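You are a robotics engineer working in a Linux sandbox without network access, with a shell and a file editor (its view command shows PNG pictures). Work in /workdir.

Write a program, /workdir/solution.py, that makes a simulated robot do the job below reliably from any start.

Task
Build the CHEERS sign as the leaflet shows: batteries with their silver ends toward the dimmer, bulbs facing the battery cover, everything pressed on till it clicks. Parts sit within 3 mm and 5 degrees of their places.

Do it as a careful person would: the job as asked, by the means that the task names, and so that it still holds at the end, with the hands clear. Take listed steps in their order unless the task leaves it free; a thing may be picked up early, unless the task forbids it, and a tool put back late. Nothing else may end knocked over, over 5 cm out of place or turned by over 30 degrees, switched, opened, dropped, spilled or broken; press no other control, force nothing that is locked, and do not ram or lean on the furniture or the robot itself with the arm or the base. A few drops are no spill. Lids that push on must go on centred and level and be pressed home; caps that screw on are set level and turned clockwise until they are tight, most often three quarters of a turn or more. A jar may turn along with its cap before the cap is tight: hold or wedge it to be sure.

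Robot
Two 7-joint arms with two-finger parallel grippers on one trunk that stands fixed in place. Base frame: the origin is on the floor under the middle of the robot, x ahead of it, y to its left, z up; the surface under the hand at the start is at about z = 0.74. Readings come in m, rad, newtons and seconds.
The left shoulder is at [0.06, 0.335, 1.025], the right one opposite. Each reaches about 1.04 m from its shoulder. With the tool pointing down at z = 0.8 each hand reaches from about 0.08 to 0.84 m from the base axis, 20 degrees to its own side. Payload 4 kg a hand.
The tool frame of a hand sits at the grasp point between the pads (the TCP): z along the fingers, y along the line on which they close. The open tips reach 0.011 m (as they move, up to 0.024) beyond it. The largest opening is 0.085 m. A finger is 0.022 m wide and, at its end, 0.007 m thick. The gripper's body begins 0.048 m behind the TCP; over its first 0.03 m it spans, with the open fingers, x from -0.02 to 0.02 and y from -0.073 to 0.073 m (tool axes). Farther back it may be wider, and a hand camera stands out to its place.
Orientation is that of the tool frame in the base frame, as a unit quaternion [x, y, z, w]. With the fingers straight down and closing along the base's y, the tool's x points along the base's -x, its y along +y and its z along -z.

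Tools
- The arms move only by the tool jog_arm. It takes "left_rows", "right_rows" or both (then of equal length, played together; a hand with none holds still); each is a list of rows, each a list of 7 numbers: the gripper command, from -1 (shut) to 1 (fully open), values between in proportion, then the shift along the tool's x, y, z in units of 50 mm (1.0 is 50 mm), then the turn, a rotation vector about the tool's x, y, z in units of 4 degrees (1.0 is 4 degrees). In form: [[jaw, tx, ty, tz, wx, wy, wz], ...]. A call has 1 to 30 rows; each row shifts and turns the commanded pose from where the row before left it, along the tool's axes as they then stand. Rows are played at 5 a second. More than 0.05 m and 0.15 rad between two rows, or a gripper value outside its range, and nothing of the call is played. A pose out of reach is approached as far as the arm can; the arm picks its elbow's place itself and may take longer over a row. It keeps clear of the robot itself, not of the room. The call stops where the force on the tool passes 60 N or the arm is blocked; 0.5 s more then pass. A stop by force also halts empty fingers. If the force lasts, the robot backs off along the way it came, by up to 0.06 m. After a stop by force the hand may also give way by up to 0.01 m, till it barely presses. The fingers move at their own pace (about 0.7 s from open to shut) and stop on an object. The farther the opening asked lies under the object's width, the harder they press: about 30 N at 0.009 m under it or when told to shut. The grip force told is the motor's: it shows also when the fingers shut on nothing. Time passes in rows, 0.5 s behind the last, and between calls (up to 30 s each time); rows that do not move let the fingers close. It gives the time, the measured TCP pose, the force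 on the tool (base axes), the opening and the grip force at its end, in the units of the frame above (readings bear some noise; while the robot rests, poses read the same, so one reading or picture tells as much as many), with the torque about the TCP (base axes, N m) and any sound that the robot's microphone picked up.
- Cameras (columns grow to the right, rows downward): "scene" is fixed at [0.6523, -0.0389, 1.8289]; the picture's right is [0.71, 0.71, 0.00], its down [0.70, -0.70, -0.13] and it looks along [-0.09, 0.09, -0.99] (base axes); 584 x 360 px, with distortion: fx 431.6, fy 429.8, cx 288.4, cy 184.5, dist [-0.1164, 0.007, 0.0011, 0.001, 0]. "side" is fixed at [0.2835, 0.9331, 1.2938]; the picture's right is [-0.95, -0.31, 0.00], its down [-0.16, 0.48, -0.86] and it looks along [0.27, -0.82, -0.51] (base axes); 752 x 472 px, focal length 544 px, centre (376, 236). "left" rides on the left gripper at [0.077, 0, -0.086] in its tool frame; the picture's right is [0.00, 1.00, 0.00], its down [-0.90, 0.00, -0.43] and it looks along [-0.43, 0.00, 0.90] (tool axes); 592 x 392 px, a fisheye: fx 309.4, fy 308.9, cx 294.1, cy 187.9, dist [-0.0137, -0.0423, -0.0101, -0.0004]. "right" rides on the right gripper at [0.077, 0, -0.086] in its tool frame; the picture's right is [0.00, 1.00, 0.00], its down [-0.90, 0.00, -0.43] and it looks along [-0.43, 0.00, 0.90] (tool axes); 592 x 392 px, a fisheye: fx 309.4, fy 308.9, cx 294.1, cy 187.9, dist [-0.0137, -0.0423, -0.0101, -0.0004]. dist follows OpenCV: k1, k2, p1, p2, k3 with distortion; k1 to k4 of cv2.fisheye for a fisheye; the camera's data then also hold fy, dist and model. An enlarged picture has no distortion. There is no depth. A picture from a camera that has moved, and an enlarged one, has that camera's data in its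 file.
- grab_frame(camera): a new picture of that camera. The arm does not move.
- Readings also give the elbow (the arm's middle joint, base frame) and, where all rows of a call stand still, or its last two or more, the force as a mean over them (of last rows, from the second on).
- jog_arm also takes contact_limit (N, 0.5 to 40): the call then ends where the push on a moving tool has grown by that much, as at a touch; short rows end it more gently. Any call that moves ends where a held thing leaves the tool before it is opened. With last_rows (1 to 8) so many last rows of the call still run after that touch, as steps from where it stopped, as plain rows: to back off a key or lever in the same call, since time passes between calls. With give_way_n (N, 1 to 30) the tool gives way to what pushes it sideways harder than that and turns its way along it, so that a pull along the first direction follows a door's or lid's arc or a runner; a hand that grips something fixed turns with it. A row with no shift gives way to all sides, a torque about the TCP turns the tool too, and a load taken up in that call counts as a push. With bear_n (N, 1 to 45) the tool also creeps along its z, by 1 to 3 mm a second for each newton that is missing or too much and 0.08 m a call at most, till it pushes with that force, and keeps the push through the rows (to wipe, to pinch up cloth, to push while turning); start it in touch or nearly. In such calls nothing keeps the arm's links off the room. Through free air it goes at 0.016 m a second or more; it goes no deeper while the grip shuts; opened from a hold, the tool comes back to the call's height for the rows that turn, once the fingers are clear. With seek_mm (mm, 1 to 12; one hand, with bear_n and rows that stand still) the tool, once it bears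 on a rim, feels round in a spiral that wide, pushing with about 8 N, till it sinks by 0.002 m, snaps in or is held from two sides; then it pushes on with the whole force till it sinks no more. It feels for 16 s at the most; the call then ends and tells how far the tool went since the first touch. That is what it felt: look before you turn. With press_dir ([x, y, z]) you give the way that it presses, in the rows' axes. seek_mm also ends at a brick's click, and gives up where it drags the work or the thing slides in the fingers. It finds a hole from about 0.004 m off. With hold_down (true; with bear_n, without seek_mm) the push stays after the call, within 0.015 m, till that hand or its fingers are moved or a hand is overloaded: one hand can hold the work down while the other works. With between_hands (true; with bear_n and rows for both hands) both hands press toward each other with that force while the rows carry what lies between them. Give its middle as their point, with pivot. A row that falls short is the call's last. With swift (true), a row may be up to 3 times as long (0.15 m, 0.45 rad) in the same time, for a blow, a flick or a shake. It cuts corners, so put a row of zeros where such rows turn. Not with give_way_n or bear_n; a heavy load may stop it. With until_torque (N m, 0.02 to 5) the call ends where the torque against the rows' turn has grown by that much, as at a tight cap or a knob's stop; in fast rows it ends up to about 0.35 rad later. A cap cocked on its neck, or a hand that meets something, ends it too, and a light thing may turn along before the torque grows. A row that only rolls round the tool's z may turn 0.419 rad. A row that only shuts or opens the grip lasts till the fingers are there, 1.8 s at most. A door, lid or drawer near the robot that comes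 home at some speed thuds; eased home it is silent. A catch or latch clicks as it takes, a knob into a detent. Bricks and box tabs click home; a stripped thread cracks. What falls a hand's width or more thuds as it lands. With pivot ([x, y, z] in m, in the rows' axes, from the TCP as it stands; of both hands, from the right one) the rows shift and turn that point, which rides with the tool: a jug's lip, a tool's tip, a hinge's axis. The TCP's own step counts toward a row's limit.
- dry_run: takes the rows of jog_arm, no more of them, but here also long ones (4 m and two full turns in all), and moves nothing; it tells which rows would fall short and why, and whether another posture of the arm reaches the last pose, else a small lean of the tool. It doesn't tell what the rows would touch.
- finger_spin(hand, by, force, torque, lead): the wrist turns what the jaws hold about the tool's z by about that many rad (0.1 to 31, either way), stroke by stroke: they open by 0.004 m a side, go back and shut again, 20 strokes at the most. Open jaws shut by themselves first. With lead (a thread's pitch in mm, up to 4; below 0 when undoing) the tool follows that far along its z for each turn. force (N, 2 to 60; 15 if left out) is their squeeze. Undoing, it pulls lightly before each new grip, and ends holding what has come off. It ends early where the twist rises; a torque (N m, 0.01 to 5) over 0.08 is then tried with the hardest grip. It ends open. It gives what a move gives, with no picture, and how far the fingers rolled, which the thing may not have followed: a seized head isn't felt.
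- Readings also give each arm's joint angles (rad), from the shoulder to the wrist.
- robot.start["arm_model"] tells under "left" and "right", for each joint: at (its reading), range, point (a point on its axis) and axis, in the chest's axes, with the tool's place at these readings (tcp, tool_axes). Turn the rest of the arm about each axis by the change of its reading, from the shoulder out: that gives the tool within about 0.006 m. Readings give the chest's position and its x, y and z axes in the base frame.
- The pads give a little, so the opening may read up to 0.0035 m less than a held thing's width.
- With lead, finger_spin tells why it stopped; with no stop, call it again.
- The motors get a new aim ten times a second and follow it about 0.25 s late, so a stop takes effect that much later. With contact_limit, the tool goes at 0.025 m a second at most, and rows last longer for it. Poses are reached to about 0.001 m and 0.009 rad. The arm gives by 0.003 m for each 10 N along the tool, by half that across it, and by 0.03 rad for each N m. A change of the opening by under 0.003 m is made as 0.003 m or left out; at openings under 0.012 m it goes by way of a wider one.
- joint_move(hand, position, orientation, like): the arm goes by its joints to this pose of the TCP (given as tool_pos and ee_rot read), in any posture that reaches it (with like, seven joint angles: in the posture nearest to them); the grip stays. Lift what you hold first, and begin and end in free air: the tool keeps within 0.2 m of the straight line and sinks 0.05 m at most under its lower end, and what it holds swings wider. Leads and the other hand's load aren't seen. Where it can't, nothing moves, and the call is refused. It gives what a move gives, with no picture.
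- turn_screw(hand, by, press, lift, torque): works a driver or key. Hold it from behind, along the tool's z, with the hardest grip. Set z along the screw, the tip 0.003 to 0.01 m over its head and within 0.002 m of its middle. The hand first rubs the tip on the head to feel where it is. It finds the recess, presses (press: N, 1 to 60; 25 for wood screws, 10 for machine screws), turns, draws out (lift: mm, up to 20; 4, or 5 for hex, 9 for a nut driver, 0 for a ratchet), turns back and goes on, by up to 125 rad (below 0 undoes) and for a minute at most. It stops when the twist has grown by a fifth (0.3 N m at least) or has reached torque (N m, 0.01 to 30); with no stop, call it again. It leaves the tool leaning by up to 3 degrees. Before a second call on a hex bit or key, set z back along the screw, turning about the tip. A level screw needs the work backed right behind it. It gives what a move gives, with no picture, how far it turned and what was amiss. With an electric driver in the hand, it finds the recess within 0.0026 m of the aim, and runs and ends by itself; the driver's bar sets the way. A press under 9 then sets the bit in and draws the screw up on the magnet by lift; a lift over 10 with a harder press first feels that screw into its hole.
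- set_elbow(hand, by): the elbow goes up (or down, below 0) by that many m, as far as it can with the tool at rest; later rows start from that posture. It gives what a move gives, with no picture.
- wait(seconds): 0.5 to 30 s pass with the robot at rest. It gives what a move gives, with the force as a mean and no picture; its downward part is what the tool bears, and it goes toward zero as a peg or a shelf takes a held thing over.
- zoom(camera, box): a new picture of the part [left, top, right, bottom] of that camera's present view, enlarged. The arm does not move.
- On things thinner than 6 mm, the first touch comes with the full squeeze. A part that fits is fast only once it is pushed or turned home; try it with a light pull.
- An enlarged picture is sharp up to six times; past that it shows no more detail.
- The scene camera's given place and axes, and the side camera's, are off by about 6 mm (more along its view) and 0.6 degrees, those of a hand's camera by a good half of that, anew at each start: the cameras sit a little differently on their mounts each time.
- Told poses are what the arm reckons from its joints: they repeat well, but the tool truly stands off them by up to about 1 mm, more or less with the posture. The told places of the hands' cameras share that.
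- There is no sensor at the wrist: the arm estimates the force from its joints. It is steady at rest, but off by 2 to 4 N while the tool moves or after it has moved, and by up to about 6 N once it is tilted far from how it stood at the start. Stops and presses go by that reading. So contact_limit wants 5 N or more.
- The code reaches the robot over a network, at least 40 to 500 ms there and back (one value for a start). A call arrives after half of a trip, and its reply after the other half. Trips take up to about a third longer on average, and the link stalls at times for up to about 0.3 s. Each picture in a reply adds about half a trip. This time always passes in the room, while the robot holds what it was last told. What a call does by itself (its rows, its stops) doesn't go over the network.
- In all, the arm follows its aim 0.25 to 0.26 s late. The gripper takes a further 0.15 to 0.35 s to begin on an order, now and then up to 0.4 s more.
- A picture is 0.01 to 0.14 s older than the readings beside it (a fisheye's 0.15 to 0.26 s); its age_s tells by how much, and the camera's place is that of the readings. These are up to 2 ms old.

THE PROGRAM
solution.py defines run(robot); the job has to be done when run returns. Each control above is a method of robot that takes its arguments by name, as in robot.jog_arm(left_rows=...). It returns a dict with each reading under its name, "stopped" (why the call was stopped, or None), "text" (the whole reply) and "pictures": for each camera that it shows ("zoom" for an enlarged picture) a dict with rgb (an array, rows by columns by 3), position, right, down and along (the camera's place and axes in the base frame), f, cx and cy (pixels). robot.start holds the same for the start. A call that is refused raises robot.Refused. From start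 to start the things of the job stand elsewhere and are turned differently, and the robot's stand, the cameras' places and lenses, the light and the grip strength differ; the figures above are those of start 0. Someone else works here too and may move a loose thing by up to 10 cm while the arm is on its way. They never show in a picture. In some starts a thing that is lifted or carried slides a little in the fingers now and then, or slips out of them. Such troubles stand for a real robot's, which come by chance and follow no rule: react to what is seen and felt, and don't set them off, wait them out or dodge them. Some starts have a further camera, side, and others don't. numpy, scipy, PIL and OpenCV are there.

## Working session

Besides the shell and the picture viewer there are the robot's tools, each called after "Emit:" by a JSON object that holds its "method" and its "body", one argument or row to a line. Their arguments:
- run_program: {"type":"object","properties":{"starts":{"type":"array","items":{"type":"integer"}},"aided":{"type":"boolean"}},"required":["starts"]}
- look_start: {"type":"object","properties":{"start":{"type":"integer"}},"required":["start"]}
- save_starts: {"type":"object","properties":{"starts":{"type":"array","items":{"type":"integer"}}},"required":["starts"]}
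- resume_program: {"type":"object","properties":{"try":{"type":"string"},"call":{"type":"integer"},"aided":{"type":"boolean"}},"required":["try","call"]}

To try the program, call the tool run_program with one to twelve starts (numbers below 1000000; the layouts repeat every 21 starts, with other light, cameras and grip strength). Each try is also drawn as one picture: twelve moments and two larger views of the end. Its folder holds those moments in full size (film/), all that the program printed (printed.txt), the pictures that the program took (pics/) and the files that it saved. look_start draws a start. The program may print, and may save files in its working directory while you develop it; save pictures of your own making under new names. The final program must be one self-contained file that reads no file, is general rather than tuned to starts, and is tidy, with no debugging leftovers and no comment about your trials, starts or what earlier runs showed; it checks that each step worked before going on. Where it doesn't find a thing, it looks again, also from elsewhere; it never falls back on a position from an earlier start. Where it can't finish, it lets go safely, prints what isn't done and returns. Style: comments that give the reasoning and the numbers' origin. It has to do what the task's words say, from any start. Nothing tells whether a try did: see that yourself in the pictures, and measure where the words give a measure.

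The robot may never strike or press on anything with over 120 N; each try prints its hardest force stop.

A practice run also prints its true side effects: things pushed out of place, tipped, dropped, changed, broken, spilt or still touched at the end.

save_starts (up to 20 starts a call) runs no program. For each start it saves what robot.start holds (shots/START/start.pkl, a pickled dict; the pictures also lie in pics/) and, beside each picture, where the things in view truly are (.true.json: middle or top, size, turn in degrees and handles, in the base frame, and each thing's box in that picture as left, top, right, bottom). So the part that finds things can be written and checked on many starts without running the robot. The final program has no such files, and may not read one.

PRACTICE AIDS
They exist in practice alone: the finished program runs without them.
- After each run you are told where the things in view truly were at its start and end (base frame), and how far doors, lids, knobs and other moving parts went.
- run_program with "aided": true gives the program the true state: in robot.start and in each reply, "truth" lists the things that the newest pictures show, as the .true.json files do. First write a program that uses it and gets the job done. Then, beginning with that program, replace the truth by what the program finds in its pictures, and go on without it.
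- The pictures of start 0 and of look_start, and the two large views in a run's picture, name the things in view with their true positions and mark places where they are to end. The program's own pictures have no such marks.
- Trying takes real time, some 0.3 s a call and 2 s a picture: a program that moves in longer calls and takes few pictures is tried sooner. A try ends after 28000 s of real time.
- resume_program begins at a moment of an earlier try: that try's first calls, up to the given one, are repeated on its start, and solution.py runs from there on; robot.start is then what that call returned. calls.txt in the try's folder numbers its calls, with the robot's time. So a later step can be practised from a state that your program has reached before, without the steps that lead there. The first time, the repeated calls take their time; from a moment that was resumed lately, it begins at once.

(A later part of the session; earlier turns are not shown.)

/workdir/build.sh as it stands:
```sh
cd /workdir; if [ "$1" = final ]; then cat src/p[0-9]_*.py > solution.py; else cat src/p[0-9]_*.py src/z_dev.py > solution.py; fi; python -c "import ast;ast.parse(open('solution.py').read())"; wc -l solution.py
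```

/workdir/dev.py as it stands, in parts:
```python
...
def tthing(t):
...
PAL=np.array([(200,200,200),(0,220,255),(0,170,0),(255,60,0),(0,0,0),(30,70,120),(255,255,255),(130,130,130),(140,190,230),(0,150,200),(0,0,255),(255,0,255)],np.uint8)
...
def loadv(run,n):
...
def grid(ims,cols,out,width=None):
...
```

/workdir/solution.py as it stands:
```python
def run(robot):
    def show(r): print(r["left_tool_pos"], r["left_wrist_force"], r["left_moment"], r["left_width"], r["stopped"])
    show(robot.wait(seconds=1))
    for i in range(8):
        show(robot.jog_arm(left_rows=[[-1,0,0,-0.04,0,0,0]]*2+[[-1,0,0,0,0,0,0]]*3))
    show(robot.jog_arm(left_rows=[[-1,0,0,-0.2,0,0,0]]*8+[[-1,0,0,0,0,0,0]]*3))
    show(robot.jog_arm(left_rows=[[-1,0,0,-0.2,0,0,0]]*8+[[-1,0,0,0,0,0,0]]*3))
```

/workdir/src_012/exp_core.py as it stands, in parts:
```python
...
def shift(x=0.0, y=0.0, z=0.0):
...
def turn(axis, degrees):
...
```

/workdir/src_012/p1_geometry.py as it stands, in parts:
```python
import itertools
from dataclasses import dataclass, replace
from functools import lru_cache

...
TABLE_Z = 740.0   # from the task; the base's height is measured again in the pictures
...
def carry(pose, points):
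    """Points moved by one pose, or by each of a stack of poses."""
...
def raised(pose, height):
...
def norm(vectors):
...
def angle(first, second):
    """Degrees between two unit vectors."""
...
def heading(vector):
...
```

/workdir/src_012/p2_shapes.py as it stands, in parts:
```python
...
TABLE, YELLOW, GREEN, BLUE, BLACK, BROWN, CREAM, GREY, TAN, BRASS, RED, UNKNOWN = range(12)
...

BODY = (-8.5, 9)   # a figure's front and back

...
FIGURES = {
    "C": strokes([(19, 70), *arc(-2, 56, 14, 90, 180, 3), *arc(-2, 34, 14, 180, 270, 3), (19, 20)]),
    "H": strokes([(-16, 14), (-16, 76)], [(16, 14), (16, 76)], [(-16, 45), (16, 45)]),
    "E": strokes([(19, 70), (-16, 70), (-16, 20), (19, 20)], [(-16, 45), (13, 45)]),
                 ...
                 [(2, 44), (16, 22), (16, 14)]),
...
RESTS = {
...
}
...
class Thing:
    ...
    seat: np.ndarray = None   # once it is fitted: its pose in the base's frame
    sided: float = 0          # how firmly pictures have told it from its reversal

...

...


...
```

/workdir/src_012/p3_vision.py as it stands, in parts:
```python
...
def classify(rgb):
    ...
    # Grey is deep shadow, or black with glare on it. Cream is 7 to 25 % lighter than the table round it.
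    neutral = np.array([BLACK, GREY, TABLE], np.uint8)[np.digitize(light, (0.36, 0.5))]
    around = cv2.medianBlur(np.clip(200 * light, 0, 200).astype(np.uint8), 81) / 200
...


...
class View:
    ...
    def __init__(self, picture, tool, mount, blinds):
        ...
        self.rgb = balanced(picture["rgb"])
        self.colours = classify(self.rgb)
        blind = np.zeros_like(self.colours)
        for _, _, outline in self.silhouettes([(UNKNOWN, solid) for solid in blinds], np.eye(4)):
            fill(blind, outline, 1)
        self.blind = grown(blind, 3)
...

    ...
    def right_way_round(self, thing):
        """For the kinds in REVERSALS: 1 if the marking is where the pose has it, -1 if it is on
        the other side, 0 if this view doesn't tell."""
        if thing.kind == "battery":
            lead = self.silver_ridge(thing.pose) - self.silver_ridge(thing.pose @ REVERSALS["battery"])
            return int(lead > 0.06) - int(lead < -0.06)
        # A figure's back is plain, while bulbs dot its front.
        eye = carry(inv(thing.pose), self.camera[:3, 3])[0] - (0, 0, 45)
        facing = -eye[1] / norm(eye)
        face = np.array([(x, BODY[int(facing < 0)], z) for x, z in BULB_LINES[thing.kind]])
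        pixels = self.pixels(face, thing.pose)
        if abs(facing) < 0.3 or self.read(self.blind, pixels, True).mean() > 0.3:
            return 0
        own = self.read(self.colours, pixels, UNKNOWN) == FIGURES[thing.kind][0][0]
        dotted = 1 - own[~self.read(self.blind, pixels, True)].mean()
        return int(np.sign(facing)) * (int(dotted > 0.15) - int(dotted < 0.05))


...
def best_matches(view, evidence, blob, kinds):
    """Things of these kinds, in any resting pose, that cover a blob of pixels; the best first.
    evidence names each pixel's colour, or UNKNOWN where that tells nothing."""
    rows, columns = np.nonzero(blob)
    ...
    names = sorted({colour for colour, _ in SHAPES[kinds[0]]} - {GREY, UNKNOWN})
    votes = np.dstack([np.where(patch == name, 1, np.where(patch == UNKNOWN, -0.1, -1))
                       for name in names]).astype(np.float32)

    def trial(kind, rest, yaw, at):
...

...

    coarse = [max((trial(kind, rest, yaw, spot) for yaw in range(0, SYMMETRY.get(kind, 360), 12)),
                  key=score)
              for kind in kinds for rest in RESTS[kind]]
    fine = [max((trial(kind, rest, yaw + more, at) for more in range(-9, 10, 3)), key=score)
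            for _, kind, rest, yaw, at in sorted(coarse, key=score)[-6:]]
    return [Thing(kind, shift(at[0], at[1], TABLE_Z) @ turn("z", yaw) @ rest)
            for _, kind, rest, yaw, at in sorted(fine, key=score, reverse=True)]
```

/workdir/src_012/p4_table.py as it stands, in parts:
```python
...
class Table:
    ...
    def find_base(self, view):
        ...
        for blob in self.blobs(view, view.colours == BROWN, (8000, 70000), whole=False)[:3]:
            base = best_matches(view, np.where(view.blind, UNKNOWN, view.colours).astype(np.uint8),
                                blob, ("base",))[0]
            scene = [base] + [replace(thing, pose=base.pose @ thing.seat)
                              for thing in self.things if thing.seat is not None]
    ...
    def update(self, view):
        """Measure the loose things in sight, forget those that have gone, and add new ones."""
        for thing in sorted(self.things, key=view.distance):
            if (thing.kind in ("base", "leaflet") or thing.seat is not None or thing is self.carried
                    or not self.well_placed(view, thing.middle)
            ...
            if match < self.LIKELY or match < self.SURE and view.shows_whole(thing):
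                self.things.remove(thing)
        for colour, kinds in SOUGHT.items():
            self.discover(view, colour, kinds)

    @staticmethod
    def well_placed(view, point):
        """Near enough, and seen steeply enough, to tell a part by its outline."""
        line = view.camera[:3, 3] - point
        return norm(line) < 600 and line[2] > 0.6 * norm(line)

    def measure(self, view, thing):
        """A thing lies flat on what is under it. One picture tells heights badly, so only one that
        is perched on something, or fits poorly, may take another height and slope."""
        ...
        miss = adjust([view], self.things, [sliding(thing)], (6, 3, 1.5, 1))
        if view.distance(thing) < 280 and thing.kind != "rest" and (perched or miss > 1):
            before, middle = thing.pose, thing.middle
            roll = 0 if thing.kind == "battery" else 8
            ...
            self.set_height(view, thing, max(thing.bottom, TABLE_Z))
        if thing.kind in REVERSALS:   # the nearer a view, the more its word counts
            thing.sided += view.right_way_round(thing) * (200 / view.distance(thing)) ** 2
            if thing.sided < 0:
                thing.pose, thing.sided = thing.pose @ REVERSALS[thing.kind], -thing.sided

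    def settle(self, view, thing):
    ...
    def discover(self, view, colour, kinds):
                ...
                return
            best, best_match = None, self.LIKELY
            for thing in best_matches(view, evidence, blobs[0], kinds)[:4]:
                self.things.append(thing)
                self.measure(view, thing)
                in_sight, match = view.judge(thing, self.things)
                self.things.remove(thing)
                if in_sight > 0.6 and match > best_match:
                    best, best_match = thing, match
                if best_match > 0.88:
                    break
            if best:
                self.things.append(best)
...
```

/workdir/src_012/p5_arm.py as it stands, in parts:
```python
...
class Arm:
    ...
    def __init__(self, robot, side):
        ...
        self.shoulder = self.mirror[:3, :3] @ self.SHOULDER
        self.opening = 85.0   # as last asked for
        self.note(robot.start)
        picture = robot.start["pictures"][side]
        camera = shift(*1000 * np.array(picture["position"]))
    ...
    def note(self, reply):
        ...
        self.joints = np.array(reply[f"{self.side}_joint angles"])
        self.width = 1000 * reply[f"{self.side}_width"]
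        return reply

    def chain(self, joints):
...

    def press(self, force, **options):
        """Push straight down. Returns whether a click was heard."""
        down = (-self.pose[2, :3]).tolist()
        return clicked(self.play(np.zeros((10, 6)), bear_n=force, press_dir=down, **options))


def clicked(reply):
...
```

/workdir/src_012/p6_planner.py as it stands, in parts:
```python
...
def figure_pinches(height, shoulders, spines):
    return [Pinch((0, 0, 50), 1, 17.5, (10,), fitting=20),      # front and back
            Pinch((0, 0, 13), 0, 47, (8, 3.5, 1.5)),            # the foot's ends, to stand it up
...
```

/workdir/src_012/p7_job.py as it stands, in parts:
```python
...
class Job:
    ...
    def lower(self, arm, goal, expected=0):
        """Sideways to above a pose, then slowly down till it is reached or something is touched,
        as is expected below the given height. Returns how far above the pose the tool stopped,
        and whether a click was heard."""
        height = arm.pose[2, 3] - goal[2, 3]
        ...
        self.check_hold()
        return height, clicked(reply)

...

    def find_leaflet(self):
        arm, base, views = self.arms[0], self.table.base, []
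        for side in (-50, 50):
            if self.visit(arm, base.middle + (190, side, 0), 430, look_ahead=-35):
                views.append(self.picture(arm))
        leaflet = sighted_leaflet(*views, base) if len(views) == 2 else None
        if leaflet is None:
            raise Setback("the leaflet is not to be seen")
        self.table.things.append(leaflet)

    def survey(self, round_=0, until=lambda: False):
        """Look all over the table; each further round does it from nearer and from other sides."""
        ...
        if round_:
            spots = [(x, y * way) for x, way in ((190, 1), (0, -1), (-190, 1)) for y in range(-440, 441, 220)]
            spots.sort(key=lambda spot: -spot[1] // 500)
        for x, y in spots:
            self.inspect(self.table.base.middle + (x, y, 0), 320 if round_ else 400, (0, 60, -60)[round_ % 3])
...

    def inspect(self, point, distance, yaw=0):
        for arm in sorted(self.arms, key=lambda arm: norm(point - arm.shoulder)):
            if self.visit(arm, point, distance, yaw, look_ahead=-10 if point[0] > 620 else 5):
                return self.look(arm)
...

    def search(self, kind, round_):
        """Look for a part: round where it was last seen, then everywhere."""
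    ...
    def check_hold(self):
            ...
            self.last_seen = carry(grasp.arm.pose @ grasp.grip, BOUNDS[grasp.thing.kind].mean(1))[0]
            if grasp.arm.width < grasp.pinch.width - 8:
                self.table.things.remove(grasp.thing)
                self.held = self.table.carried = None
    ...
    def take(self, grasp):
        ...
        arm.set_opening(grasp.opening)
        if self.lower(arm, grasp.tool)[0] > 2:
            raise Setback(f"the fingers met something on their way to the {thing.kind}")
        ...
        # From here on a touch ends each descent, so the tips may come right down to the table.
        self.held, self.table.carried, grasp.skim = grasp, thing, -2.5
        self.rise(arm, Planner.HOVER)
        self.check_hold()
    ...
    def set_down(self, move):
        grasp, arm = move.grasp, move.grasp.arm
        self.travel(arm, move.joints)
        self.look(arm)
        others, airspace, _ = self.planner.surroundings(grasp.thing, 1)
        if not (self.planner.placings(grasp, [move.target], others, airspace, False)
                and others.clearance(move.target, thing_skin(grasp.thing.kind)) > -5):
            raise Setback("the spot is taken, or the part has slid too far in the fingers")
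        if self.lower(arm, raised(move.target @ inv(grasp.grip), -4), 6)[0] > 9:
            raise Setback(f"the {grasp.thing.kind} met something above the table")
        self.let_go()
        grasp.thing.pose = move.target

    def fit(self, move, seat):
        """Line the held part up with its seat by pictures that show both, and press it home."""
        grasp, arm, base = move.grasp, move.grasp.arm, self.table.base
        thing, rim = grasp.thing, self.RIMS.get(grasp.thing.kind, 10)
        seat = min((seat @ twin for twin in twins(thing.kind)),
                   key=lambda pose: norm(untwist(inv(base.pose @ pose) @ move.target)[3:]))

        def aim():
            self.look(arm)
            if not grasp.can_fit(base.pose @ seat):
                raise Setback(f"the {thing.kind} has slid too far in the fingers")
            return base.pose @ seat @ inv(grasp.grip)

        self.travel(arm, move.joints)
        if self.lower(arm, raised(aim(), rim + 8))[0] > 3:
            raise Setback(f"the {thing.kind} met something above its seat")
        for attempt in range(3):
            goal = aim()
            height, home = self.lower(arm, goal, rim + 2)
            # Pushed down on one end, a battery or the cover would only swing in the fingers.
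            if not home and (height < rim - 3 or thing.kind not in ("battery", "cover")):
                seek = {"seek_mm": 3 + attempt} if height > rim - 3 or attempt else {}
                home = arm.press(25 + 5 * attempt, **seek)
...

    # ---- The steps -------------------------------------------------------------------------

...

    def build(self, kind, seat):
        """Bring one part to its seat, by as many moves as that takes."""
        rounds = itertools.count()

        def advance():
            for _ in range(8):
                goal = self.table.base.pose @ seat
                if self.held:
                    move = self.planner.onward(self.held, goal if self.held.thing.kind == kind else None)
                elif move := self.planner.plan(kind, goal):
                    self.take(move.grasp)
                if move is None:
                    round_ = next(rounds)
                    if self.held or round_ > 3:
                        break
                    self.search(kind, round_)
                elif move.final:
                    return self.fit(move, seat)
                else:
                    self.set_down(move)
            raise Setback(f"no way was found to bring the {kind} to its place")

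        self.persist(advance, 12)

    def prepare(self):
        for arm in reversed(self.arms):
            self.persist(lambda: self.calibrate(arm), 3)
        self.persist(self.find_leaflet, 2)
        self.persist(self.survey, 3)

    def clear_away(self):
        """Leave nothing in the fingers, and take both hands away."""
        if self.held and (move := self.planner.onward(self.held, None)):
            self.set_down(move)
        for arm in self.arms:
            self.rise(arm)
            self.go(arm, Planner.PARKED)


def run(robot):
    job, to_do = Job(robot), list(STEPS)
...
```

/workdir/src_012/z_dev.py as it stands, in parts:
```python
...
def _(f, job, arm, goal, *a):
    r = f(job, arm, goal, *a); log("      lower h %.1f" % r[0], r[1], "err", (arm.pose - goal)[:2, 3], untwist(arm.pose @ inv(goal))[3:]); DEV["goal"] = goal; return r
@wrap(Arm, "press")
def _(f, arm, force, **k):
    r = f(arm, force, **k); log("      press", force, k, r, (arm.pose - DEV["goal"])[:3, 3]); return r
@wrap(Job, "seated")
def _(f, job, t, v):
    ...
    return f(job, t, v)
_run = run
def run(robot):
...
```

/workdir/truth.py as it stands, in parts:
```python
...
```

View /workdir/v/a.png

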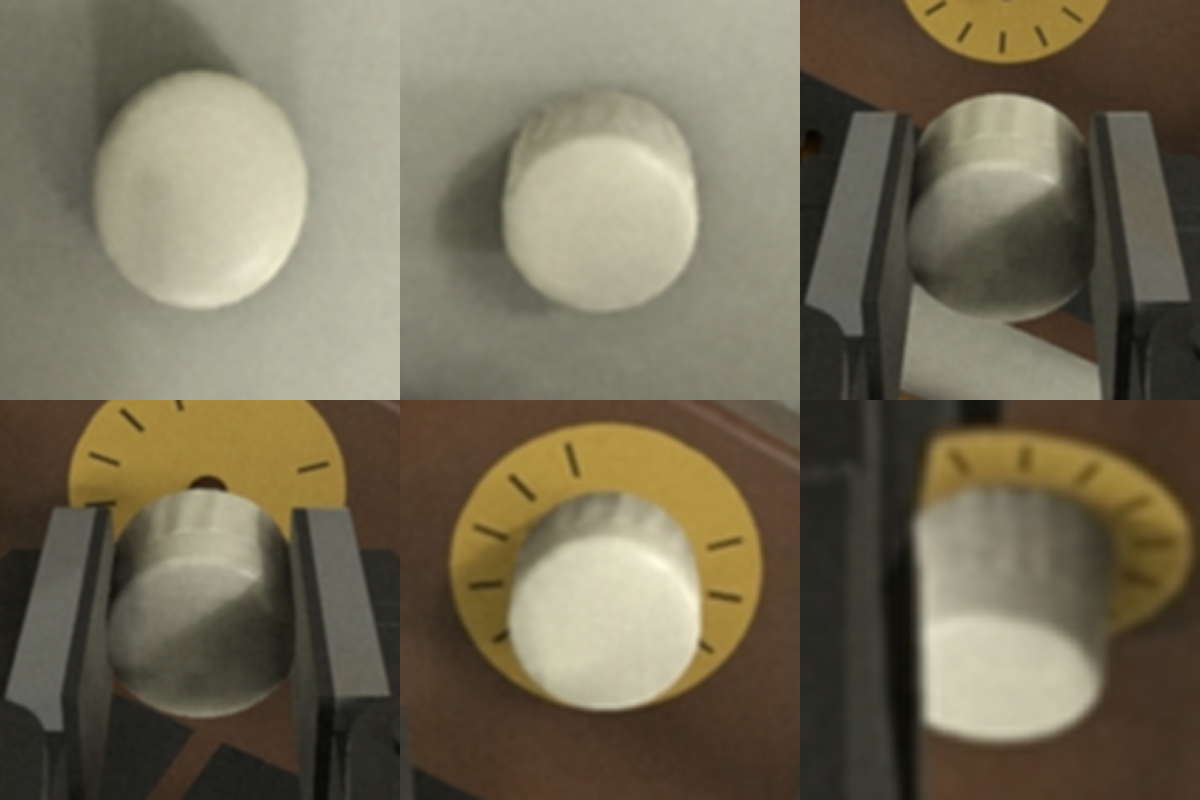

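```bash
cd /workdir && python - <<'E'
import re
def sub(f,a,b,n=1):
    s=open(f).read(); assert s.count(a)>=1,(f,a); assert n==0 or s.count(a)==n,(f,a,s.count(a)); open(f,'w').write(s.replace(a,b))
P2,P3,P4,P5,P6,P7='src/p2_shapes.py src/p3_vision.py src/p4_table.py src/p5_arm.py src/p6_planner.py src/p7_job.py'.split()
sub(P2,'BODY = (-8.5, 9) ','BODY = (-8.2, 8.2) ')
sub(P2,'''    sided: float = 0          # how firmly pictures have told it from its reversal''',
'''    sided: float = 0          # how firmly pictures have told which way round it is''')
sub(P6,'Pinch((0, 0, 50), 1, 17.5, (10,), fitting=20),      # front and back','Pinch((0, -0.7, 50), 1, 17.5, (10,), fitting=20),   # bulbs and back')
# vision
sub(P3,'np.digitize(light, (0.36, 0.5))','np.digitize(light, (0.36, 0.62))')
sub(P3,'''        self.colours = classify(self.rgb)
''','''        self.colours = classify(self.rgb)
        self.inlay = self.colours == RED   # a letter's front has a red groove; it counts as the letter
        self.colours[self.inlay] = YELLOW
''')
sub(P3,'''        """For the kinds in REVERSALS: 1 if the marking is where the pose has it, -1 if it is on
        the other side, 0 if this view doesn't tell."""
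''','''        """1 if the thing is the way round that its pose has it, -1 if its marking is on the other
        side, 0 if this view doesn't tell."""
''')
sub(P3,'''        # A figure's back is plain, while bulbs dot its front.
        eye = carry(inv(thing.pose), self.camera[:3, 3])[0] - (0, 0, 45)
        facing = -eye[1] / norm(eye)
        face = np.array([(x, BODY[int(facing < 0)], z) for x, z in BULB_LINES[thing.kind]])
        pixels = self.pixels(face, thing.pose)
        if abs(facing) < 0.3 or self.read(self.blind, pixels, True).mean() > 0.3:
            return 0
        own = self.read(self.colours, pixels, UNKNOWN) == FIGURES[thing.kind][0][0]
        dotted = 1 - own[~self.read(self.blind, pixels, True)].mean()
''','''        if thing.kind not in FIGURES:
            return 1
        # Seen from more than 50 degrees aside, a letter's thickness hides its gaps.
        eye = carry(inv(thing.pose), self.camera[:3, 3])[0] - (0, 0, 45)
        facing = -eye[1] / norm(eye)
        if abs(facing) < 0.65 or thing.kind not in BULB_LINES:
            return int(abs(facing) >= 0.65)
        # A figure's back is plain, while bulbs dot its front.
        face = np.array([(x, BODY[int(facing < 0)], z) for x, z in BULB_LINES[thing.kind]])
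        pixels = self.pixels(face, thing.pose)
        hidden = self.read(self.blind, pixels, True)
        if hidden.mean() > 0.3:
            return 0
        plain = (self.colours == FIGURES[thing.kind][0][0]) & ~self.inlay
        dotted = 1 - self.read(plain, pixels, False)[~hidden].mean()
''')
sub(P3,'''    """Things of these kinds, in any resting pose, that cover a blob of pixels; the best first.
    evidence names each pixel's colour, or UNKNOWN where that tells nothing."""''',
'''    """Things of these kinds, in any resting pose, that cover a blob of pixels, each with its score
    relative to the first and best. evidence names each pixel's colour, or UNKNOWN."""''')
sub(P3,'''    votes = np.dstack([np.where(patch == name, 1, np.where(patch == UNKNOWN, -0.1, -1))
                       for name in names]).astype(np.float32)
''','''    votes = np.dstack([np.select([patch == name, (patch == GREY) & (name == BLACK), patch == UNKNOWN],
                                 [1, 0.2, -0.1], -1) for name in names]).astype(np.float32)
''')
sub(P3,'''    coarse = [max((trial(kind, rest, yaw, spot) for yaw in range(0, SYMMETRY.get(kind, 360), 12)),
                  key=score)
              for kind in kinds for rest in RESTS[kind]]
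    fine = [max((trial(kind, rest, yaw + more, at) for more in range(-9, 10, 3)), key=score)
            for _, kind, rest, yaw, at in sorted(coarse, key=score)[-6:]]
    return [Thing(kind, shift(at[0], at[1], TABLE_Z) @ turn("z", yaw) @ rest)
            for _, kind, rest, yaw, at in sorted(fine, key=score, reverse=True)]
''','''    coarse = []
    for kind in kinds:
        for rest in RESTS[kind]:
            at = view.ground(centre, TABLE_Z + Thing(kind, rest).middle[2])
            for yaws in np.array_split(np.arange(0, SYMMETRY.get(kind, 360), 12), 1 + (kind == "H")):
                coarse.append(max((trial(kind, rest, yaw, at) for yaw in yaws), key=score))
    fine = sorted((max((trial(kind, rest, yaw + more, at) for more in range(-9, 10, 3)), key=score)
                   for _, kind, rest, yaw, at in sorted(coarse, key=score)[-7:]), key=score, reverse=True)
    return [(points / max(fine[0][0], 1), Thing(kind, shift(at[0], at[1], TABLE_Z) @ turn("z", yaw) @ rest))
            for points, kind, rest, yaw, at in fine]
''')
# table
sub(P4,'''            base = best_matches(view, np.where(view.blind, UNKNOWN, view.colours).astype(np.uint8),
                                blob, ("base",))[0]
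''','''            evidence = np.where(view.blind, UNKNOWN, view.colours).astype(np.uint8)
            _, base = best_matches(view, evidence, blob, ("base",))[0]
''')
sub(P4,'''        for thing in sorted(self.things, key=view.distance):
            if (thing.kind''','''        doubted = []
        for thing in sorted(self.things, key=view.distance):
            if (thing.kind''')
sub(P4,'''                self.things.remove(thing)
        for colour, kinds in SOUGHT.items():
            self.discover(view, colour, kinds)
''','''                self.things.remove(thing)
                doubted += [(thing, match)] * int(match > self.LIKELY)
        known = len(self.things)
        for colour, kinds in SOUGHT.items():
            self.discover(view, colour, kinds)
        # What fits only fairly well is kept, unless something that fits clearly better is there.
        newcomers = self.things[known:]
        for thing, match in doubted:
            rivals = [new for new in newcomers if new in self.things and norm(new.middle - thing.middle) < 22]
            if all(view.judge(rival, self.things)[1] < match + 0.05 for rival in rivals):
                self.things = [other for other in self.things if other not in rivals] + [thing]
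''')
sub(P4,'''        return norm(line) < 600 and line[2] > 0.6 * norm(line)''','''        return norm(line) < 600 and line[2] > (0.45 if norm(line) < 280 else 0.6) * norm(line)''')
sub(P4,'''        if view.distance(thing) < 280 and thing.kind != "rest" and (perched or miss > 1):
''','''        if (view.distance(thing) < 280 and thing.kind != "rest"
                and (perched or view.judge(thing, self.things)[1] < self.LIKELY)):
''')
sub(P4,'''        if thing.kind in REVERSALS:   # the nearer a view, the more its word counts
            thing.sided += view.right_way_round(thing) * (200 / view.distance(thing)) ** 2
            if thing.sided < 0:
                thing.pose, thing.sided = thing.pose @ REVERSALS[thing.kind], -thing.sided
''','''        # The nearer a view, the more its word counts.
        thing.sided += view.right_way_round(thing) * (200 / view.distance(thing)) ** 2
        if thing.sided < 0:
            thing.pose, thing.sided = thing.pose @ REVERSALS[thing.kind], -thing.sided
''')
sub(P4,'''            best, best_match = None, self.LIKELY
            for thing in best_matches(view, evidence, blobs[0], kinds)[:4]:
                self.things.append(thing)
                self.measure(view, thing)
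                in_sight, match = view.judge(thing, self.things)
                self.things.remove(thing)
                if in_sight > 0.6 and match > best_match:
                    best, best_match = thing, match
                if best_match > 0.88:
                    break
''','''            best, best_merit = None, 0
            for score, thing in best_matches(view, evidence, blobs[0], kinds)[:5]:
                if score > best_merit:
                    self.things.append(thing)
                    self.measure(view, thing)
                    in_sight, match = view.judge(thing, self.things)
                    self.things.remove(thing)
                    if in_sight > 0.6 and match > self.LIKELY and score * match > best_merit:
                        best, best_merit = thing, score * match
''')
E
export OMP_NUM_THREADS=1; time python t7.py "ST" 2>&1 | tail -80
```

```text
1 True [ 0.17  0.7   0.    0.    0.   -0.26] 0.2
    t 11.5
    err max [2.46 2.56] mean [1.18 0.62]
2 True [ 0.07  0.48  0.    0.    0.   -0.08] 0.2
    t 11.3
    err max [2.87 1.44] mean [1.53 0.58]
3 True [-0.21 -0.24  0.    0.    0.    0.13] 0.2
    t 11.4
    err max [2.01 5.24] mean [0.95 0.73]
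4 True [-0.5  -0.09  0.    0.    0.   -0.03] 0.2
    t 12.1
    OFF rest [728.98 160.45 743.  ] yaw 87.1 up [0. 0. 1.] true rest [724. 159. 743.] yaw -93.0 up [0. 0. 1.]
    err max [5.19 3.78] mean [2.18 0.58]
6 True [-0.21  1.9   0.    0.    0.   -0.41] 0.2
    t 12.1
    err max [4.25 1.54] mean [2.24 0.54]
7 True [ 0.26  0.25  0.    0.    0.   -0.08] 0.2
    t 10.4
    OFF rest [712.05 121.09 743.  ] yaw 84.2 up [0. 0. 1.] true rest [709. 128. 743.] yaw -96.0 up [0. 0. 1.]
    MISS shamrock [ 388.04 -129.97  751.  ] yaw -56.0 up [ 0.    1.   -0.03]
    err max [7.55 1.74] mean [1.45 0.4 ]
8 True [ 0.15  0.07  0.    0.    0.   -0.13] 0.2
    t 10.0
    MISS E [ 670. -231.  751.] yaw 62.0 up [ 0.    1.   -0.03]
    err max [4.   5.93] mean [1.58 0.83]
9 True [0.3  0.   0.   0.   0.   0.02] 0.2
    v14 lost rest [665.23 251.28 743.  ] yaw 90.2 up [0. 0. 1.] [1.   0.71]
    t 10.0
    MISS R [410. 405. 751.] yaw 78.0 up [ 0.    1.   -0.03]
    err max [1.6  3.12] mean [0.93 0.71]
10 True [ 0.22  1.56  0.    0.    0.   -0.39] 0.2
    t 11.8
    OFF knob [735.52 -76.12 748.6 ] yaw -6.9 up [0. 0. 1.] true knob [735.  -75.  748.6] yaw 61.0 up [0. 0. 1.]
    err max [3.86 7.14] mean [1.82 0.89]
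11 True [-0.06  0.48  0.    0.    0.   -0.1 ] 0.2
    v14 lost rest [665.05 249.76 743.  ] yaw 90.0 up [0. 0. 1.] [1.   0.77]
    t 11.1
    err max [1.99 3.  ] mean [0.94 0.42]
12 True [-0.93  1.37  0.    0.    0.   -0.13] 0.2
    t 11.3
    err max [3.04 3.26] mean [1.4  0.49]
real	2m15.074s
user	2m13.613s
sys	0m0.954s
```

```bash
cd /workdir && cat > ed.py <<'E'
def sub(f,a,b,n=1):
    s=open(f).read(); assert s.count(a)>=1,(f,a); assert n==0 or s.count(a)==n,(f,a,s.count(a)); open(f,'w').write(s.replace(a,b))
def between(f,a,b,new):
    s=open(f).read(); assert s.count(a)==1,(f,a,s.count(a)); i=s.index(a); j=s.index(b,i+1) if b else len(s); open(f,'w').write(s[:i]+new+s[j:])
P1,P2,P3,P4,P5,P6,P7,DV='src/p1_geometry.py src/p2_shapes.py src/p3_vision.py src/p4_table.py src/p5_arm.py src/p6_planner.py src/p7_job.py src/z_dev.py'.split()
E
python - <<'E'
from ed import *
sub(P3,', 12), 1 + (kind == "H")):',', 12), 2):')
sub(P5,'''        self.opening = 85.0   # as last asked for
''','''        self.opening = 85.0    # as last asked for
        self.clicked = False   # whether a click has been heard since this was last cleared
''')
sub(P5,'''        self.width = 1000 * reply[f"{self.side}_width"]
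''','''        self.width = 1000 * reply[f"{self.side}_width"]
        self.clicked |= bool(re.search(r"^heard.*(snap|click)", reply.get("text", ""), re.MULTILINE))
''')
sub(P1,'import itertools\n','import itertools\nimport re\n')
between(P5,'    def press(self',None,'''    def press(self, force, **options):
        """Push straight down for 2 s."""
        self.play(np.zeros((10, 6)), bear_n=force, press_dir=(-self.pose[2, :3]).tolist(), **options)


''')
sub(P7,'''        as is expected below the given height. Returns how far above the pose the tool stopped,
        and whether a click was heard."""''','''        as is expected below the given height. Returns how far above the pose the tool stopped."""''')
sub(P7,'        return height, clicked(reply)','        return height')
sub(P7,'self.lower(arm, grasp.tool)[0] > 2','self.lower(arm, grasp.tool) > 2')
sub(P7,', -4), 6)[0] > 9',', -4), 6) > 9')
sub(P7,'''            if grasp.arm.width < grasp.pinch.width - 8:
''','''            if grasp.arm.width < grasp.pinch.width - 8 and not grasp.arm.clicked:
''')
sub(P7,'''        self.held, self.table.carried, grasp.skim = grasp, thing, -2.5
''','''        self.held, self.table.carried, grasp.skim, arm.clicked = grasp, thing, -2.5, False
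''')
between(P7,'''        self.travel(arm, move.joints)
        if self.lower(arm, raised(aim()''','    # ---- The steps','''        self.travel(arm, move.joints)
        if self.lower(arm, raised(aim(), rim + 8)) > 3:
            raise Setback(f"the {thing.kind} met something above its seat")
        for attempt in range(3):
            goal = aim()
            height = self.lower(arm, goal, rim + 2)
            # Pushed down on one end, a battery or the cover would only swing in the fingers.
            if height < rim - 3 or thing.kind not in ("battery", "cover"):
                stuck = not arm.clicked and (height > rim - 3 or attempt)
                arm.press(25 + 5 * attempt, **({"seek_mm": 3 + attempt} if stuck else {}))
            if arm.clicked:
                self.let_go()
                thing.seat = seat
                return self.table.carry_fitted()
            self.check_hold()
            arm.jog(raised(arm.pose, goal[2, 3] + rim + 8 - arm.pose[2, 3]), 5)
        grasp.pinch = replace(grasp.pinch, fitting=0)   # so that it is put down and grasped anew
        raise Setback(f"the {thing.kind} does not click home")

    def confirm(self, thing, arm):
        """A click tells that a part is fast; a picture has to show that it is so in its own place."""
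        for yaw in (None, 0, 70, -70):
            view = self.look(arm) if yaw is None else self.inspect(thing.middle, 240, yaw)
            if view:
                middle = thing.middle
                adjust([view], self.table.things, [sliding(thing, 2, 2)], (5, 3, 1.5, 1))
                there = view.judge(thing, self.table.things)[1] > 0.5 and norm(thing.middle - middle) < 3
                self.table.carry_fitted()
                if there:
                    return
        raise Setback(f"the {thing.kind} has clicked, but is not seen in its place")

''')
sub(P7,'''    def search(self, kind, round_):''','''    def identify(self, thing):
        """Look squarely at a figure's face, or down on a battery, to learn which way round it is."""
        standing = thing.kind in FIGURES and abs(thing.pose[2, 1]) < 0.5
        for arm, yaw in itertools.product(self.nearer_first(thing.middle), (0, 180, 30, 210)):
            yaw += heading(thing.pose[:3, 1]) - heading(thing.middle - arm.shoulder)
            if self.visit(arm, thing.middle, 220, yaw, look_ahead=55 * standing):
                self.look(arm)
            if thing.sided or thing not in self.table.things:
                return
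        raise Setback(f"it can't be seen which way round the {thing.kind} is")

    def search(self, kind, round_):''')
sub(P7,'''    def inspect(self, point, distance, yaw=0):
        for arm in sorted(self.arms, key=lambda arm: norm(point - arm.shoulder)):
''','''    def nearer_first(self, point):
        return sorted(self.arms, key=lambda arm: norm(point - arm.shoulder))

    def inspect(self, point, distance, yaw=0):
        for arm in self.nearer_first(point):
''')
sub(P7,'''            spots = [(x, y * way) for x, way in ((190, 1), (0, -1), (-190, 1)) for y in range(-440, 441, 220)]
            spots.sort(key=lambda spot: -spot[1] // 500)
''','''            spots = [(x * (-1) ** row, 440 - 220 * row) for row in range(5) for x in (190, 0, -190)]
''')
between(P7,'    def find_leaflet(self):','    def survey(','''    def find_leaflet(self):
        """It is of interest only as the one tall thing near the parts."""
        arm, base = self.arms[0], self.table.base
        for behind, distance, look_ahead in ((190, 430, -35), (240, 480, -45), (130, 380, -25)):
            views = [self.picture(arm) for side in (-50, 50)
                     if self.visit(arm, base.middle + (behind, side, 0), distance, 0, look_ahead)]
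            if leaflet := len(views) == 2 and sighted_leaflet(*views, base):
                return self.table.things.append(leaflet)
        print("No leaflet is to be seen behind the base.")

''')
between(P7,'    def build(self, kind, seat):',None,'''    def build(self, kind, seat):
        """Bring one part to its seat, by as many moves as that takes."""
        rounds = itertools.count()

        def advance():
            for _ in range(10):
                goal = self.table.base.pose @ seat
                if self.held:
                    move = self.planner.onward(self.held, goal if self.held.thing.kind == kind else None)
                    if move is None:
                        self.unload()
                    elif move.final:
                        self.fit(move, seat)
                        return move.grasp
                    else:
                        self.set_down(move)
                elif move := self.planner.plan(kind, goal):
                    if move.final and not move.grasp.thing.sided:
                        self.identify(move.grasp.thing)
                    else:
                        self.take(move.grasp)
                elif (round_ := next(rounds)) < 4:
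                    self.search(kind, round_)
            raise Setback(f"no way was found to bring the {kind} to its place")

        grasp = self.persist(advance, 12)
        self.persist(lambda: self.confirm(grasp.thing, grasp.arm), 3)

    def prepare(self):
        for arm in reversed(self.arms):
            self.persist(lambda: self.calibrate(arm), 3)
        self.persist(self.find_leaflet, 3)
        self.persist(self.survey, 3)

    def clear_away(self):
        """Leave nothing in the fingers, and take both hands away."""
        if self.held:
            self.unload()
        for arm in self.arms:
            self.rise(arm)
            self.go(arm, Planner.PARKED)


def run(robot):
    job, to_do = Job(robot), list(STEPS)
    try:
        job.prepare()
        while to_do:
            job.build(*to_do[0])
            to_do.pop(0)
    except (Setback, robot.Refused):
        print("Not fitted: " + ", ".join(kind for kind, _ in to_do))
    with suppress(Setback, robot.Refused):
        job.persist(job.clear_away, 3)
''')
sub(P1,'from dataclasses','from contextlib import suppress\nfrom dataclasses')
sub(P7,'''    def fit(self, move, seat):''','''    def unload(self):
        """Put the load on any free spot, or else gently on whatever is under it."""
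        grasp = self.held
        if move := self.planner.onward(grasp, None):
            return self.set_down(move)
        grasp.thing.pose = grasp.arm.pose @ grasp.grip
        self.lower(grasp.arm, raised(grasp.arm.pose, TABLE_Z - grasp.thing.bottom))
        self.let_go()

    def fit(self, move, seat):''')
# dev hooks
sub(DV,'log("      lower h %.1f" % r[0], r[1], "err"','log("      lower h %.1f" % r, arm.clicked, "err"')
sub(DV,'log("      press", force, k, r,','log("      press", force, k, arm.clicked,')
between(DV,'@wrap(Job, "seated")','_run = run','''@wrap(Job, "confirm")
def _(f, job, t, arm):
    n = DEV["n"]; f(job, t, arm); log("   confirmed", t.kind, "after", DEV["n"] - n)
    if DEV["truth"]:
        T = DEV["truth"]; T = T["things"] if isinstance(T, dict) else T
        c = min(T, key=lambda x: norm(np.array(x["centre"]) * 1000 - t.middle)); log("   truth", c["name"], c["centre"], c["yaw"], c.get("tilt"), "mine", t.middle)
@wrap(Job, "identify")
def _(f, job, t):
    log("IDENTIFY", desc(t)); f(job, t)
@wrap(Job, "search")
def _(f, job, k, r):
    log("SEARCH", k, r); f(job, k, r)
''')
E
sh build.sh; export OMP_NUM_THREADS=1; python - <<'E'
from dev import *
import truth
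# in-hand measurement of edge-on figures with the corrected body
for n in (43,44,49,50,62,63):
    v=loadv('012',n); th=v.things; i,g,m=v.d['held']; t=th[i]; tool=v.d['tool']; 
    m=np.array((0,-0.7,50.)); g=shift(y=-carry(g,m)[0,1])@g
    t.pose=tool@g
    base=next(x for x in th if x.kind=='base'); adjust([v],th,[sliding(base,3,1)],(6,3,1.5,1))
    for x in th:
        if x.seat is not None: x.pose=base.pose@x.seat
    pads=tool@shift(*carry(g,m)[0]); b=t.pose; mid=t.middle
    T=v.d['truth']; T=T['things'] if isinstance(T,dict) else T
    c=min(T,key=lambda x:norm(np.array(x['centre'])*1000-mid))
    print(n,t.kind,'truth',c['centre'],c['yaw'],c.get('tilt'),'prior',mid,'%.1f'%angle(t.pose[:3,2],(0,0,1)))
    for sp,spans in(((2,1,0,.3,3,.3),(5,3,1.5,1)),((4,1,4,.3,8,.3),(9,5,3,1.5,1)),((4,1,4,.3,3,.3),(9,5,3,1.5,1))):
        t.pose=b; miss=adjust([v],th,[Freedom(t,pads,sp)],spans)
        print('    ',sp,'miss %.2f'%miss,t.middle,'tilt %.1f'%angle(t.pose[:3,2],(0,0,1)),'%.2f %.2f'%v.judge(t,th))
E
```

```text
1744 solution.py
43 shamrock truth [0.584, 0.339, 0.868] -90.0 0 prior [584.2  340.2  867.75] 0.0
     (2, 1, 0, 0.3, 3, 0.3) miss 0.71 [584.37 339.91 867.75] tilt 0.4 0.29 0.97
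     (4, 1, 4, 0.3, 8, 0.3) miss 0.59 [584.35 340.28 868.98] tilt 0.4 0.31 0.96
     (4, 1, 4, 0.3, 3, 0.3) miss 0.59 [584.35 340.26 868.93] tilt 0.3 0.31 0.96
44 shamrock truth [0.582, 0.339, 0.82] -90.0 1 prior [581.64 339.57 820.45] 0.2
     (2, 1, 0, 0.3, 3, 0.3) miss 0.67 [581.84 339.43 820.45] tilt 0.3 0.31 0.97
     (4, 1, 4, 0.3, 8, 0.3) miss 0.67 [581.88 339.83 821.7 ] tilt 1.7 0.31 0.97
     (4, 1, 4, 0.3, 3, 0.3) miss 0.69 [581.85 339.73 821.23] tilt 0.9 0.31 0.97
49 C truth [0.585, 0.287, 0.88] -89.0 0 prior [584.96 285.76 879.8 ] 0.1
     (2, 1, 0, 0.3, 3, 0.3) miss 0.83 [585.08 287.   879.8 ] tilt 0.9 0.36 0.97
     (4, 1, 4, 0.3, 8, 0.3) miss 0.82 [585.09 287.06 880.97] tilt 4.8 0.37 0.96
     (4, 1, 4, 0.3, 3, 0.3) miss 0.91 [585.12 287.42 881.62] tilt 2.3 0.39 0.96
50 C truth [0.582, 0.288, 0.827] -90.0 0 prior [581.77 285.9  821.79] 0.2
     (2, 1, 0, 0.3, 3, 0.3) miss 0.74 [581.84 286.08 821.8 ] tilt 0.9 0.31 0.98
     (4, 1, 4, 0.3, 8, 0.3) miss 0.68 [581.87 286.92 822.26] tilt 6.5 0.32 0.98
     (4, 1, 4, 0.3, 3, 0.3) miss 0.65 [581.86 287.   823.88] tilt 1.8 0.31 0.95
62 H truth [0.585, 0.234, 0.9] -90.0 0 prior [584.3  230.94 900.1 ] 0.3
     (2, 1, 0, 0.3, 3, 0.3) miss 0.57 [584.42 233.69 900.08] tilt 1.1 0.40 0.95
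     (4, 1, 4, 0.3, 8, 0.3) miss 0.56 [584.42 233.55 899.84] tilt 1.4 0.41 0.95
     (4, 1, 4, 0.3, 3, 0.3) miss 0.58 [584.42 233.63 899.94] tilt 1.1 0.41 0.95
63 H truth [0.582, 0.234, 0.823] -90.0 7 prior [581.63 231.56 821.41] 0.1
     (2, 1, 0, 0.3, 3, 0.3) miss 1.09 [581.37 231.48 821.42] tilt 0.2 0.19 0.78
     (4, 1, 4, 0.3, 8, 0.3) miss 0.71 [581.77 234.47 823.51] tilt 1.8 0.19 0.97
     (4, 1, 4, 0.3, 3, 0.3) miss 0.69 [581.77 234.84 823.65] tilt 0.2 0.22 0.97
```

```bash
cd /workdir && export OMP_NUM_THREADS=1 && python - <<'E'
from ed import *
sub(P7,'(4, 1, 4, 0.3, 8, 0.3)','(4, 1, 4, 0.3, 4, 0.3)')
E
sh build.sh; (python t3.py "range(0,10)" > v/t3a.txt 2>&1 &  python t3.py "range(10,20)" > v/t3b.txt 2>&1; wait); cat v/t3a.txt v/t3b.txt
```

```text
1744 solution.py
0 bat:L0 bat:L0 bat:(cover)L0FAIL cov:L0 kno:L0 sha:R1L0 C:R1L0 H:L1L1L0 E:R1L0 E:L1L1L0 R:L1L0 S:L1L1R0 sha:R1L0 | 22s max 7.1 trav 286 legs 77
1 bat:L0 bat:L0 bat:R0/6 cov:L0 kno:L0 sha:R1L0 C:L1L0 H:L1L0 E:L1L0 E:R1L0 R:L1R0 S:L1R0 sha:R1R1L0 | 8s max 1.2 trav 279 legs 77
2 bat:L0 bat:L0 bat:L0 cov:L0 kno:L0 sha:R1L0 C:R1L1L0 H:L1L0 E:L1L0 E:R1L1L0 R:L1L0 S:L1/6tL1R0 sha:R1L0 | 8s max 0.8 trav 318 legs 90
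3 bat:L0 bat:L0 bat:R0R0 cov:L0 kno:R0 sha:R1L0 C:R1R1L0 H:L1L1L0 E:L1L1L0 E:R1L1R0 R:L1L1R0 S:L1L1R0 sha:R1L0 | 11s max 0.6 trav 347 legs 81
4 bat:L0 bat:L0 bat:L2tL0 cov:L0/6 kno:L0 sha:R1L0 C:R1L0 H:L1L0 E:L1L0 E:R1R1L0 R:L1L0 S:L1L1R0 sha:R1R0 | 10s max 1.3 trav 273 legs 86
5 bat:L0 bat:L0 bat:L0 cov:L2/11L0 kno:L0 sha:R1L0 C:R1L1L0 H:L1L1L0 E:L1/6L1L0 E:R1R1L0 R:L3L1R0 S:L1L1R0 sha:R1R0 | 11s max 1.2 trav 308 legs 89
6 bat:L0 bat:R0 bat:R0 cov:L0 kno:R0 sha:R1L0 C:R1L1L0 H:L1L1L0 E:L1L0 E:L1L1L0 R:L1L0 S:L1L1R0 sha:L1L1R0 | 9s max 0.8 trav 325 legs 84
7 bat:L0 bat:L0 bat:R0 cov:R0R0 kno:R0 sha:L1L0 C:R1R1L0 H:L1L0 E:L1L1L0 E:R1L1R0 R:L1L0 S:L1L1R0 sha:L1R1R0 | 9s max 0.5 trav 324 legs 100
8 bat:L0 bat:L0 bat:L2L0 cov:L0 kno:L0 sha:R1L0 C:R1L0 H:L1L0 E:L1L0 E:R1R1L0 R:L1L1L0 S:L1L1L0 sha:L1L1R0 | 9s max 0.7 trav 268 legs 85
9 bat:L0/6 bat:L0 bat:(cover)L0FAIL cov:L0 kno:L0 sha:R1L0 C:R1L1L0 H:L1L0 E:L1L0 E:R1L0 R:L1L1L0 S:L1L0 sha:R1R1L0 | 13s max 2.8 trav 293 legs 83
10 bat:L0 bat:L0 bat:R0 cov:R0L0 kno:R0 sha:R1L0 C:R1L1L0 H:R1L1L0 E:R1L1L0 E:L1L1L0 R:L1L0 S:L1L1R0 sha:R1L0 | 9s max 0.5 trav 338 legs 88
11 bat:L0 bat:L0 bat:R0 cov:L0 kno:L0 sha:R1L0 C:R1L0 H:L1L0 E:R1L0 E:L1L0 R:L1/6L1L0 S:L2tL1L0 sha:R2tR0 | 12s max 2.0 trav 279 legs 84
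12 bat:L0 bat:L0 bat:R0 cov:L0 kno:R0 sha:R1L0 C:R1L1L0 H:L1L1L0 E:L1L0 E:R1R1L0 R:L1L1R0 S:L1R0 sha:L1R0 | 9s max 0.7 trav 336 legs 84
13 bat:L0 bat:R0 bat:L0L0 cov:L0 kno:R0 sha:R1L0 C:R1L1L0 H:L1L0 E:L1L0 E:L1L1L0 R:L1L1L0 S:L1L0 sha:R1L0 | 9s max 0.7 trav 305 legs 91
14 bat:L0/6 bat:L3L0 bat:L6tL0 cov:L0/11 kno:L0 sha:R1L0 C:R1L0 H:L3L1L0 E:L1L0 E:L1L1L0 R:L1L1L0 S:L1L0 sha:R1L1R0 | 12s max 2.1 trav 318 legs 96
15 bat:R0 bat:L0 bat:L0 cov:L0 kno:R0 sha:R1L1L0 C:R1L0 H:L1L1L0 E:L1L0 E:R1R1L0 R:L1tR0 S:L1L1R0 sha:R1R1L0 | 10s max 0.6 trav 315 legs 82
16 bat:L0 bat:R0 bat:L0 cov:L0/6 kno:L0 sha:L1L0 C:R1L0 H:L1L1L0 E:R1L0 E:L1L1L0 R:L1L0 S:L1R1L0 sha:R1L0 | 8s max 0.8 trav 305 legs 77
17 bat:L0 bat:L0 bat:L0 cov:L0 kno:L0 sha:L1L1L0 C:R1L0 H:L1L0 E:L1L0 E:L1L0 R:L1L1L0 S:L1L0 sha:R1R1L0 | 8s max 1.0 trav 281 legs 91
18 bat:L0 bat:R0 bat:FAIL cov:L0/6 kno:R0 sha:R1L0 C:R1L0 H:L2tR1L0 E:L1L0 E:R1L0 R:L1L1R0 S:L1R0 sha:R1R0 | 11s max 2.8 trav 297 legs 75
19 bat:L0 bat:L0 bat:R0R0 cov:L0/6 kno:R0 sha:R1L0 C:R1L0 H:L1L1L0 E:L1L0 E:R1L0 R:L1L0 S:L1R0 sha:R1R0 | 7s max 0.4 trav 303 legs 75
```

```bash
cd /workdir && export OMP_NUM_THREADS=1 && python - <<'E'
from dev import *
import truth
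ims=[]
for i in range(20):
    T=truth.things(i); th=[tthing(t) for t in T]
    b=next((t for t in th if t.kind=='base'),None); r=next((t for t in th if t.kind=='rest'),None)
    if b is None: continue
    for t,raw in zip(th,T):
        if t.kind=='battery':
            p=t.middle-b.pose[:3,3]
            if 40<p[0]<200 and abs(p[1])<260: print(i,'bat rel base',p,'yaw',raw['yaw'],'tilt',raw.get('tilt'),'rest',r and r.middle-b.pose[:3,3], r and round(heading(r.pose[:3,0])))
    if i in (0,9,18,14,4,8):
        im=np.full((500,600,3),220,np.uint8)
        for t in sorted(th,key=lambda t:t.middle[2]):
            if t.kind=='leaflet': continue
            for c,pts in SHAPES[t.kind]:
                P=carry(t.pose,pts)[:,:2]-b.pose[:2,3]; Q=np.c_[300-P[:,1],350-P[:,0]]
                cv2.fillConvexPoly(im,cv2.convexHull(Q.astype(np.int32)),PAL[c].tolist())
        cv2.putText(im,str(i),(5,25),0,.9,(0,0,255),2); ims.append(im)
grid(ims,3,'v/a.png')
E
```

```text
0 bat rel base [ 78.13 -89.67   7.  ] yaw -111.0 tilt 0 rest [110.   0.   3.] -90
1 bat rel base [185.02 134.65   7.  ] yaw 94.0 tilt 0 rest [110.   0.   3.] -90
2 bat rel base [155.74 182.77   7.  ] yaw 42.0 tilt 0 rest [110.   0.   3.] -90
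3 bat rel base [199.3   -1.17   7.  ] yaw 150.0 tilt 0 rest [110.   0.   3.] -90
4 bat rel base [73.29 46.8   7.  ] yaw 145.0 tilt 90 rest [119.   9.   3.] -93
6 bat rel base [ 94.31 229.83   7.  ] yaw 151.0 tilt 0 rest [110.   0.   3.] -90
7 bat rel base [177.72 186.22   7.  ] yaw -38.0 tilt 0 rest [104.  28.   3.] -96
7 bat rel base [94.65 22.96 14.  ] yaw 6.0 tilt 0 rest [104.  28.   3.] -96
8 bat rel base [130.31  38.16  14.  ] yaw -153.0 tilt 0 rest [123. -69.   3.] -91
10 bat rel base [171.86 153.68   7.  ] yaw 66.0 tilt 0 rest [110.   0.   3.] -90
13 bat rel base [ 136.92 -212.66    7.  ] yaw -76.0 tilt 0 rest [110.   0.   3.] -90
13 bat rel base [ 190.17 -220.69    7.  ] yaw -119.0 tilt 0 rest [110.   0.   3.] -90
14 bat rel base [102.68 216.85   7.  ] yaw 25.0 tilt 135 rest [110.  59.   3.] -85
14 bat rel base [ 168.96 -163.35    7.  ] yaw 83.0 tilt 0 rest [110.  59.   3.] -85
15 bat rel base [194.89 135.67   7.  ] yaw 71.0 tilt 0 rest [110.   0.   3.] -90
16 bat rel base [ 134.17 -187.69    7.  ] yaw -119.0 tilt 0 rest [110.   0.   3.] -90
18 bat rel base [ 184.92 -135.66    7.  ] yaw -76.0 tilt 0 rest None None
19 bat rel base [ 173.35 -147.04    7.  ] yaw 173.0 tilt 0 rest None None
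```

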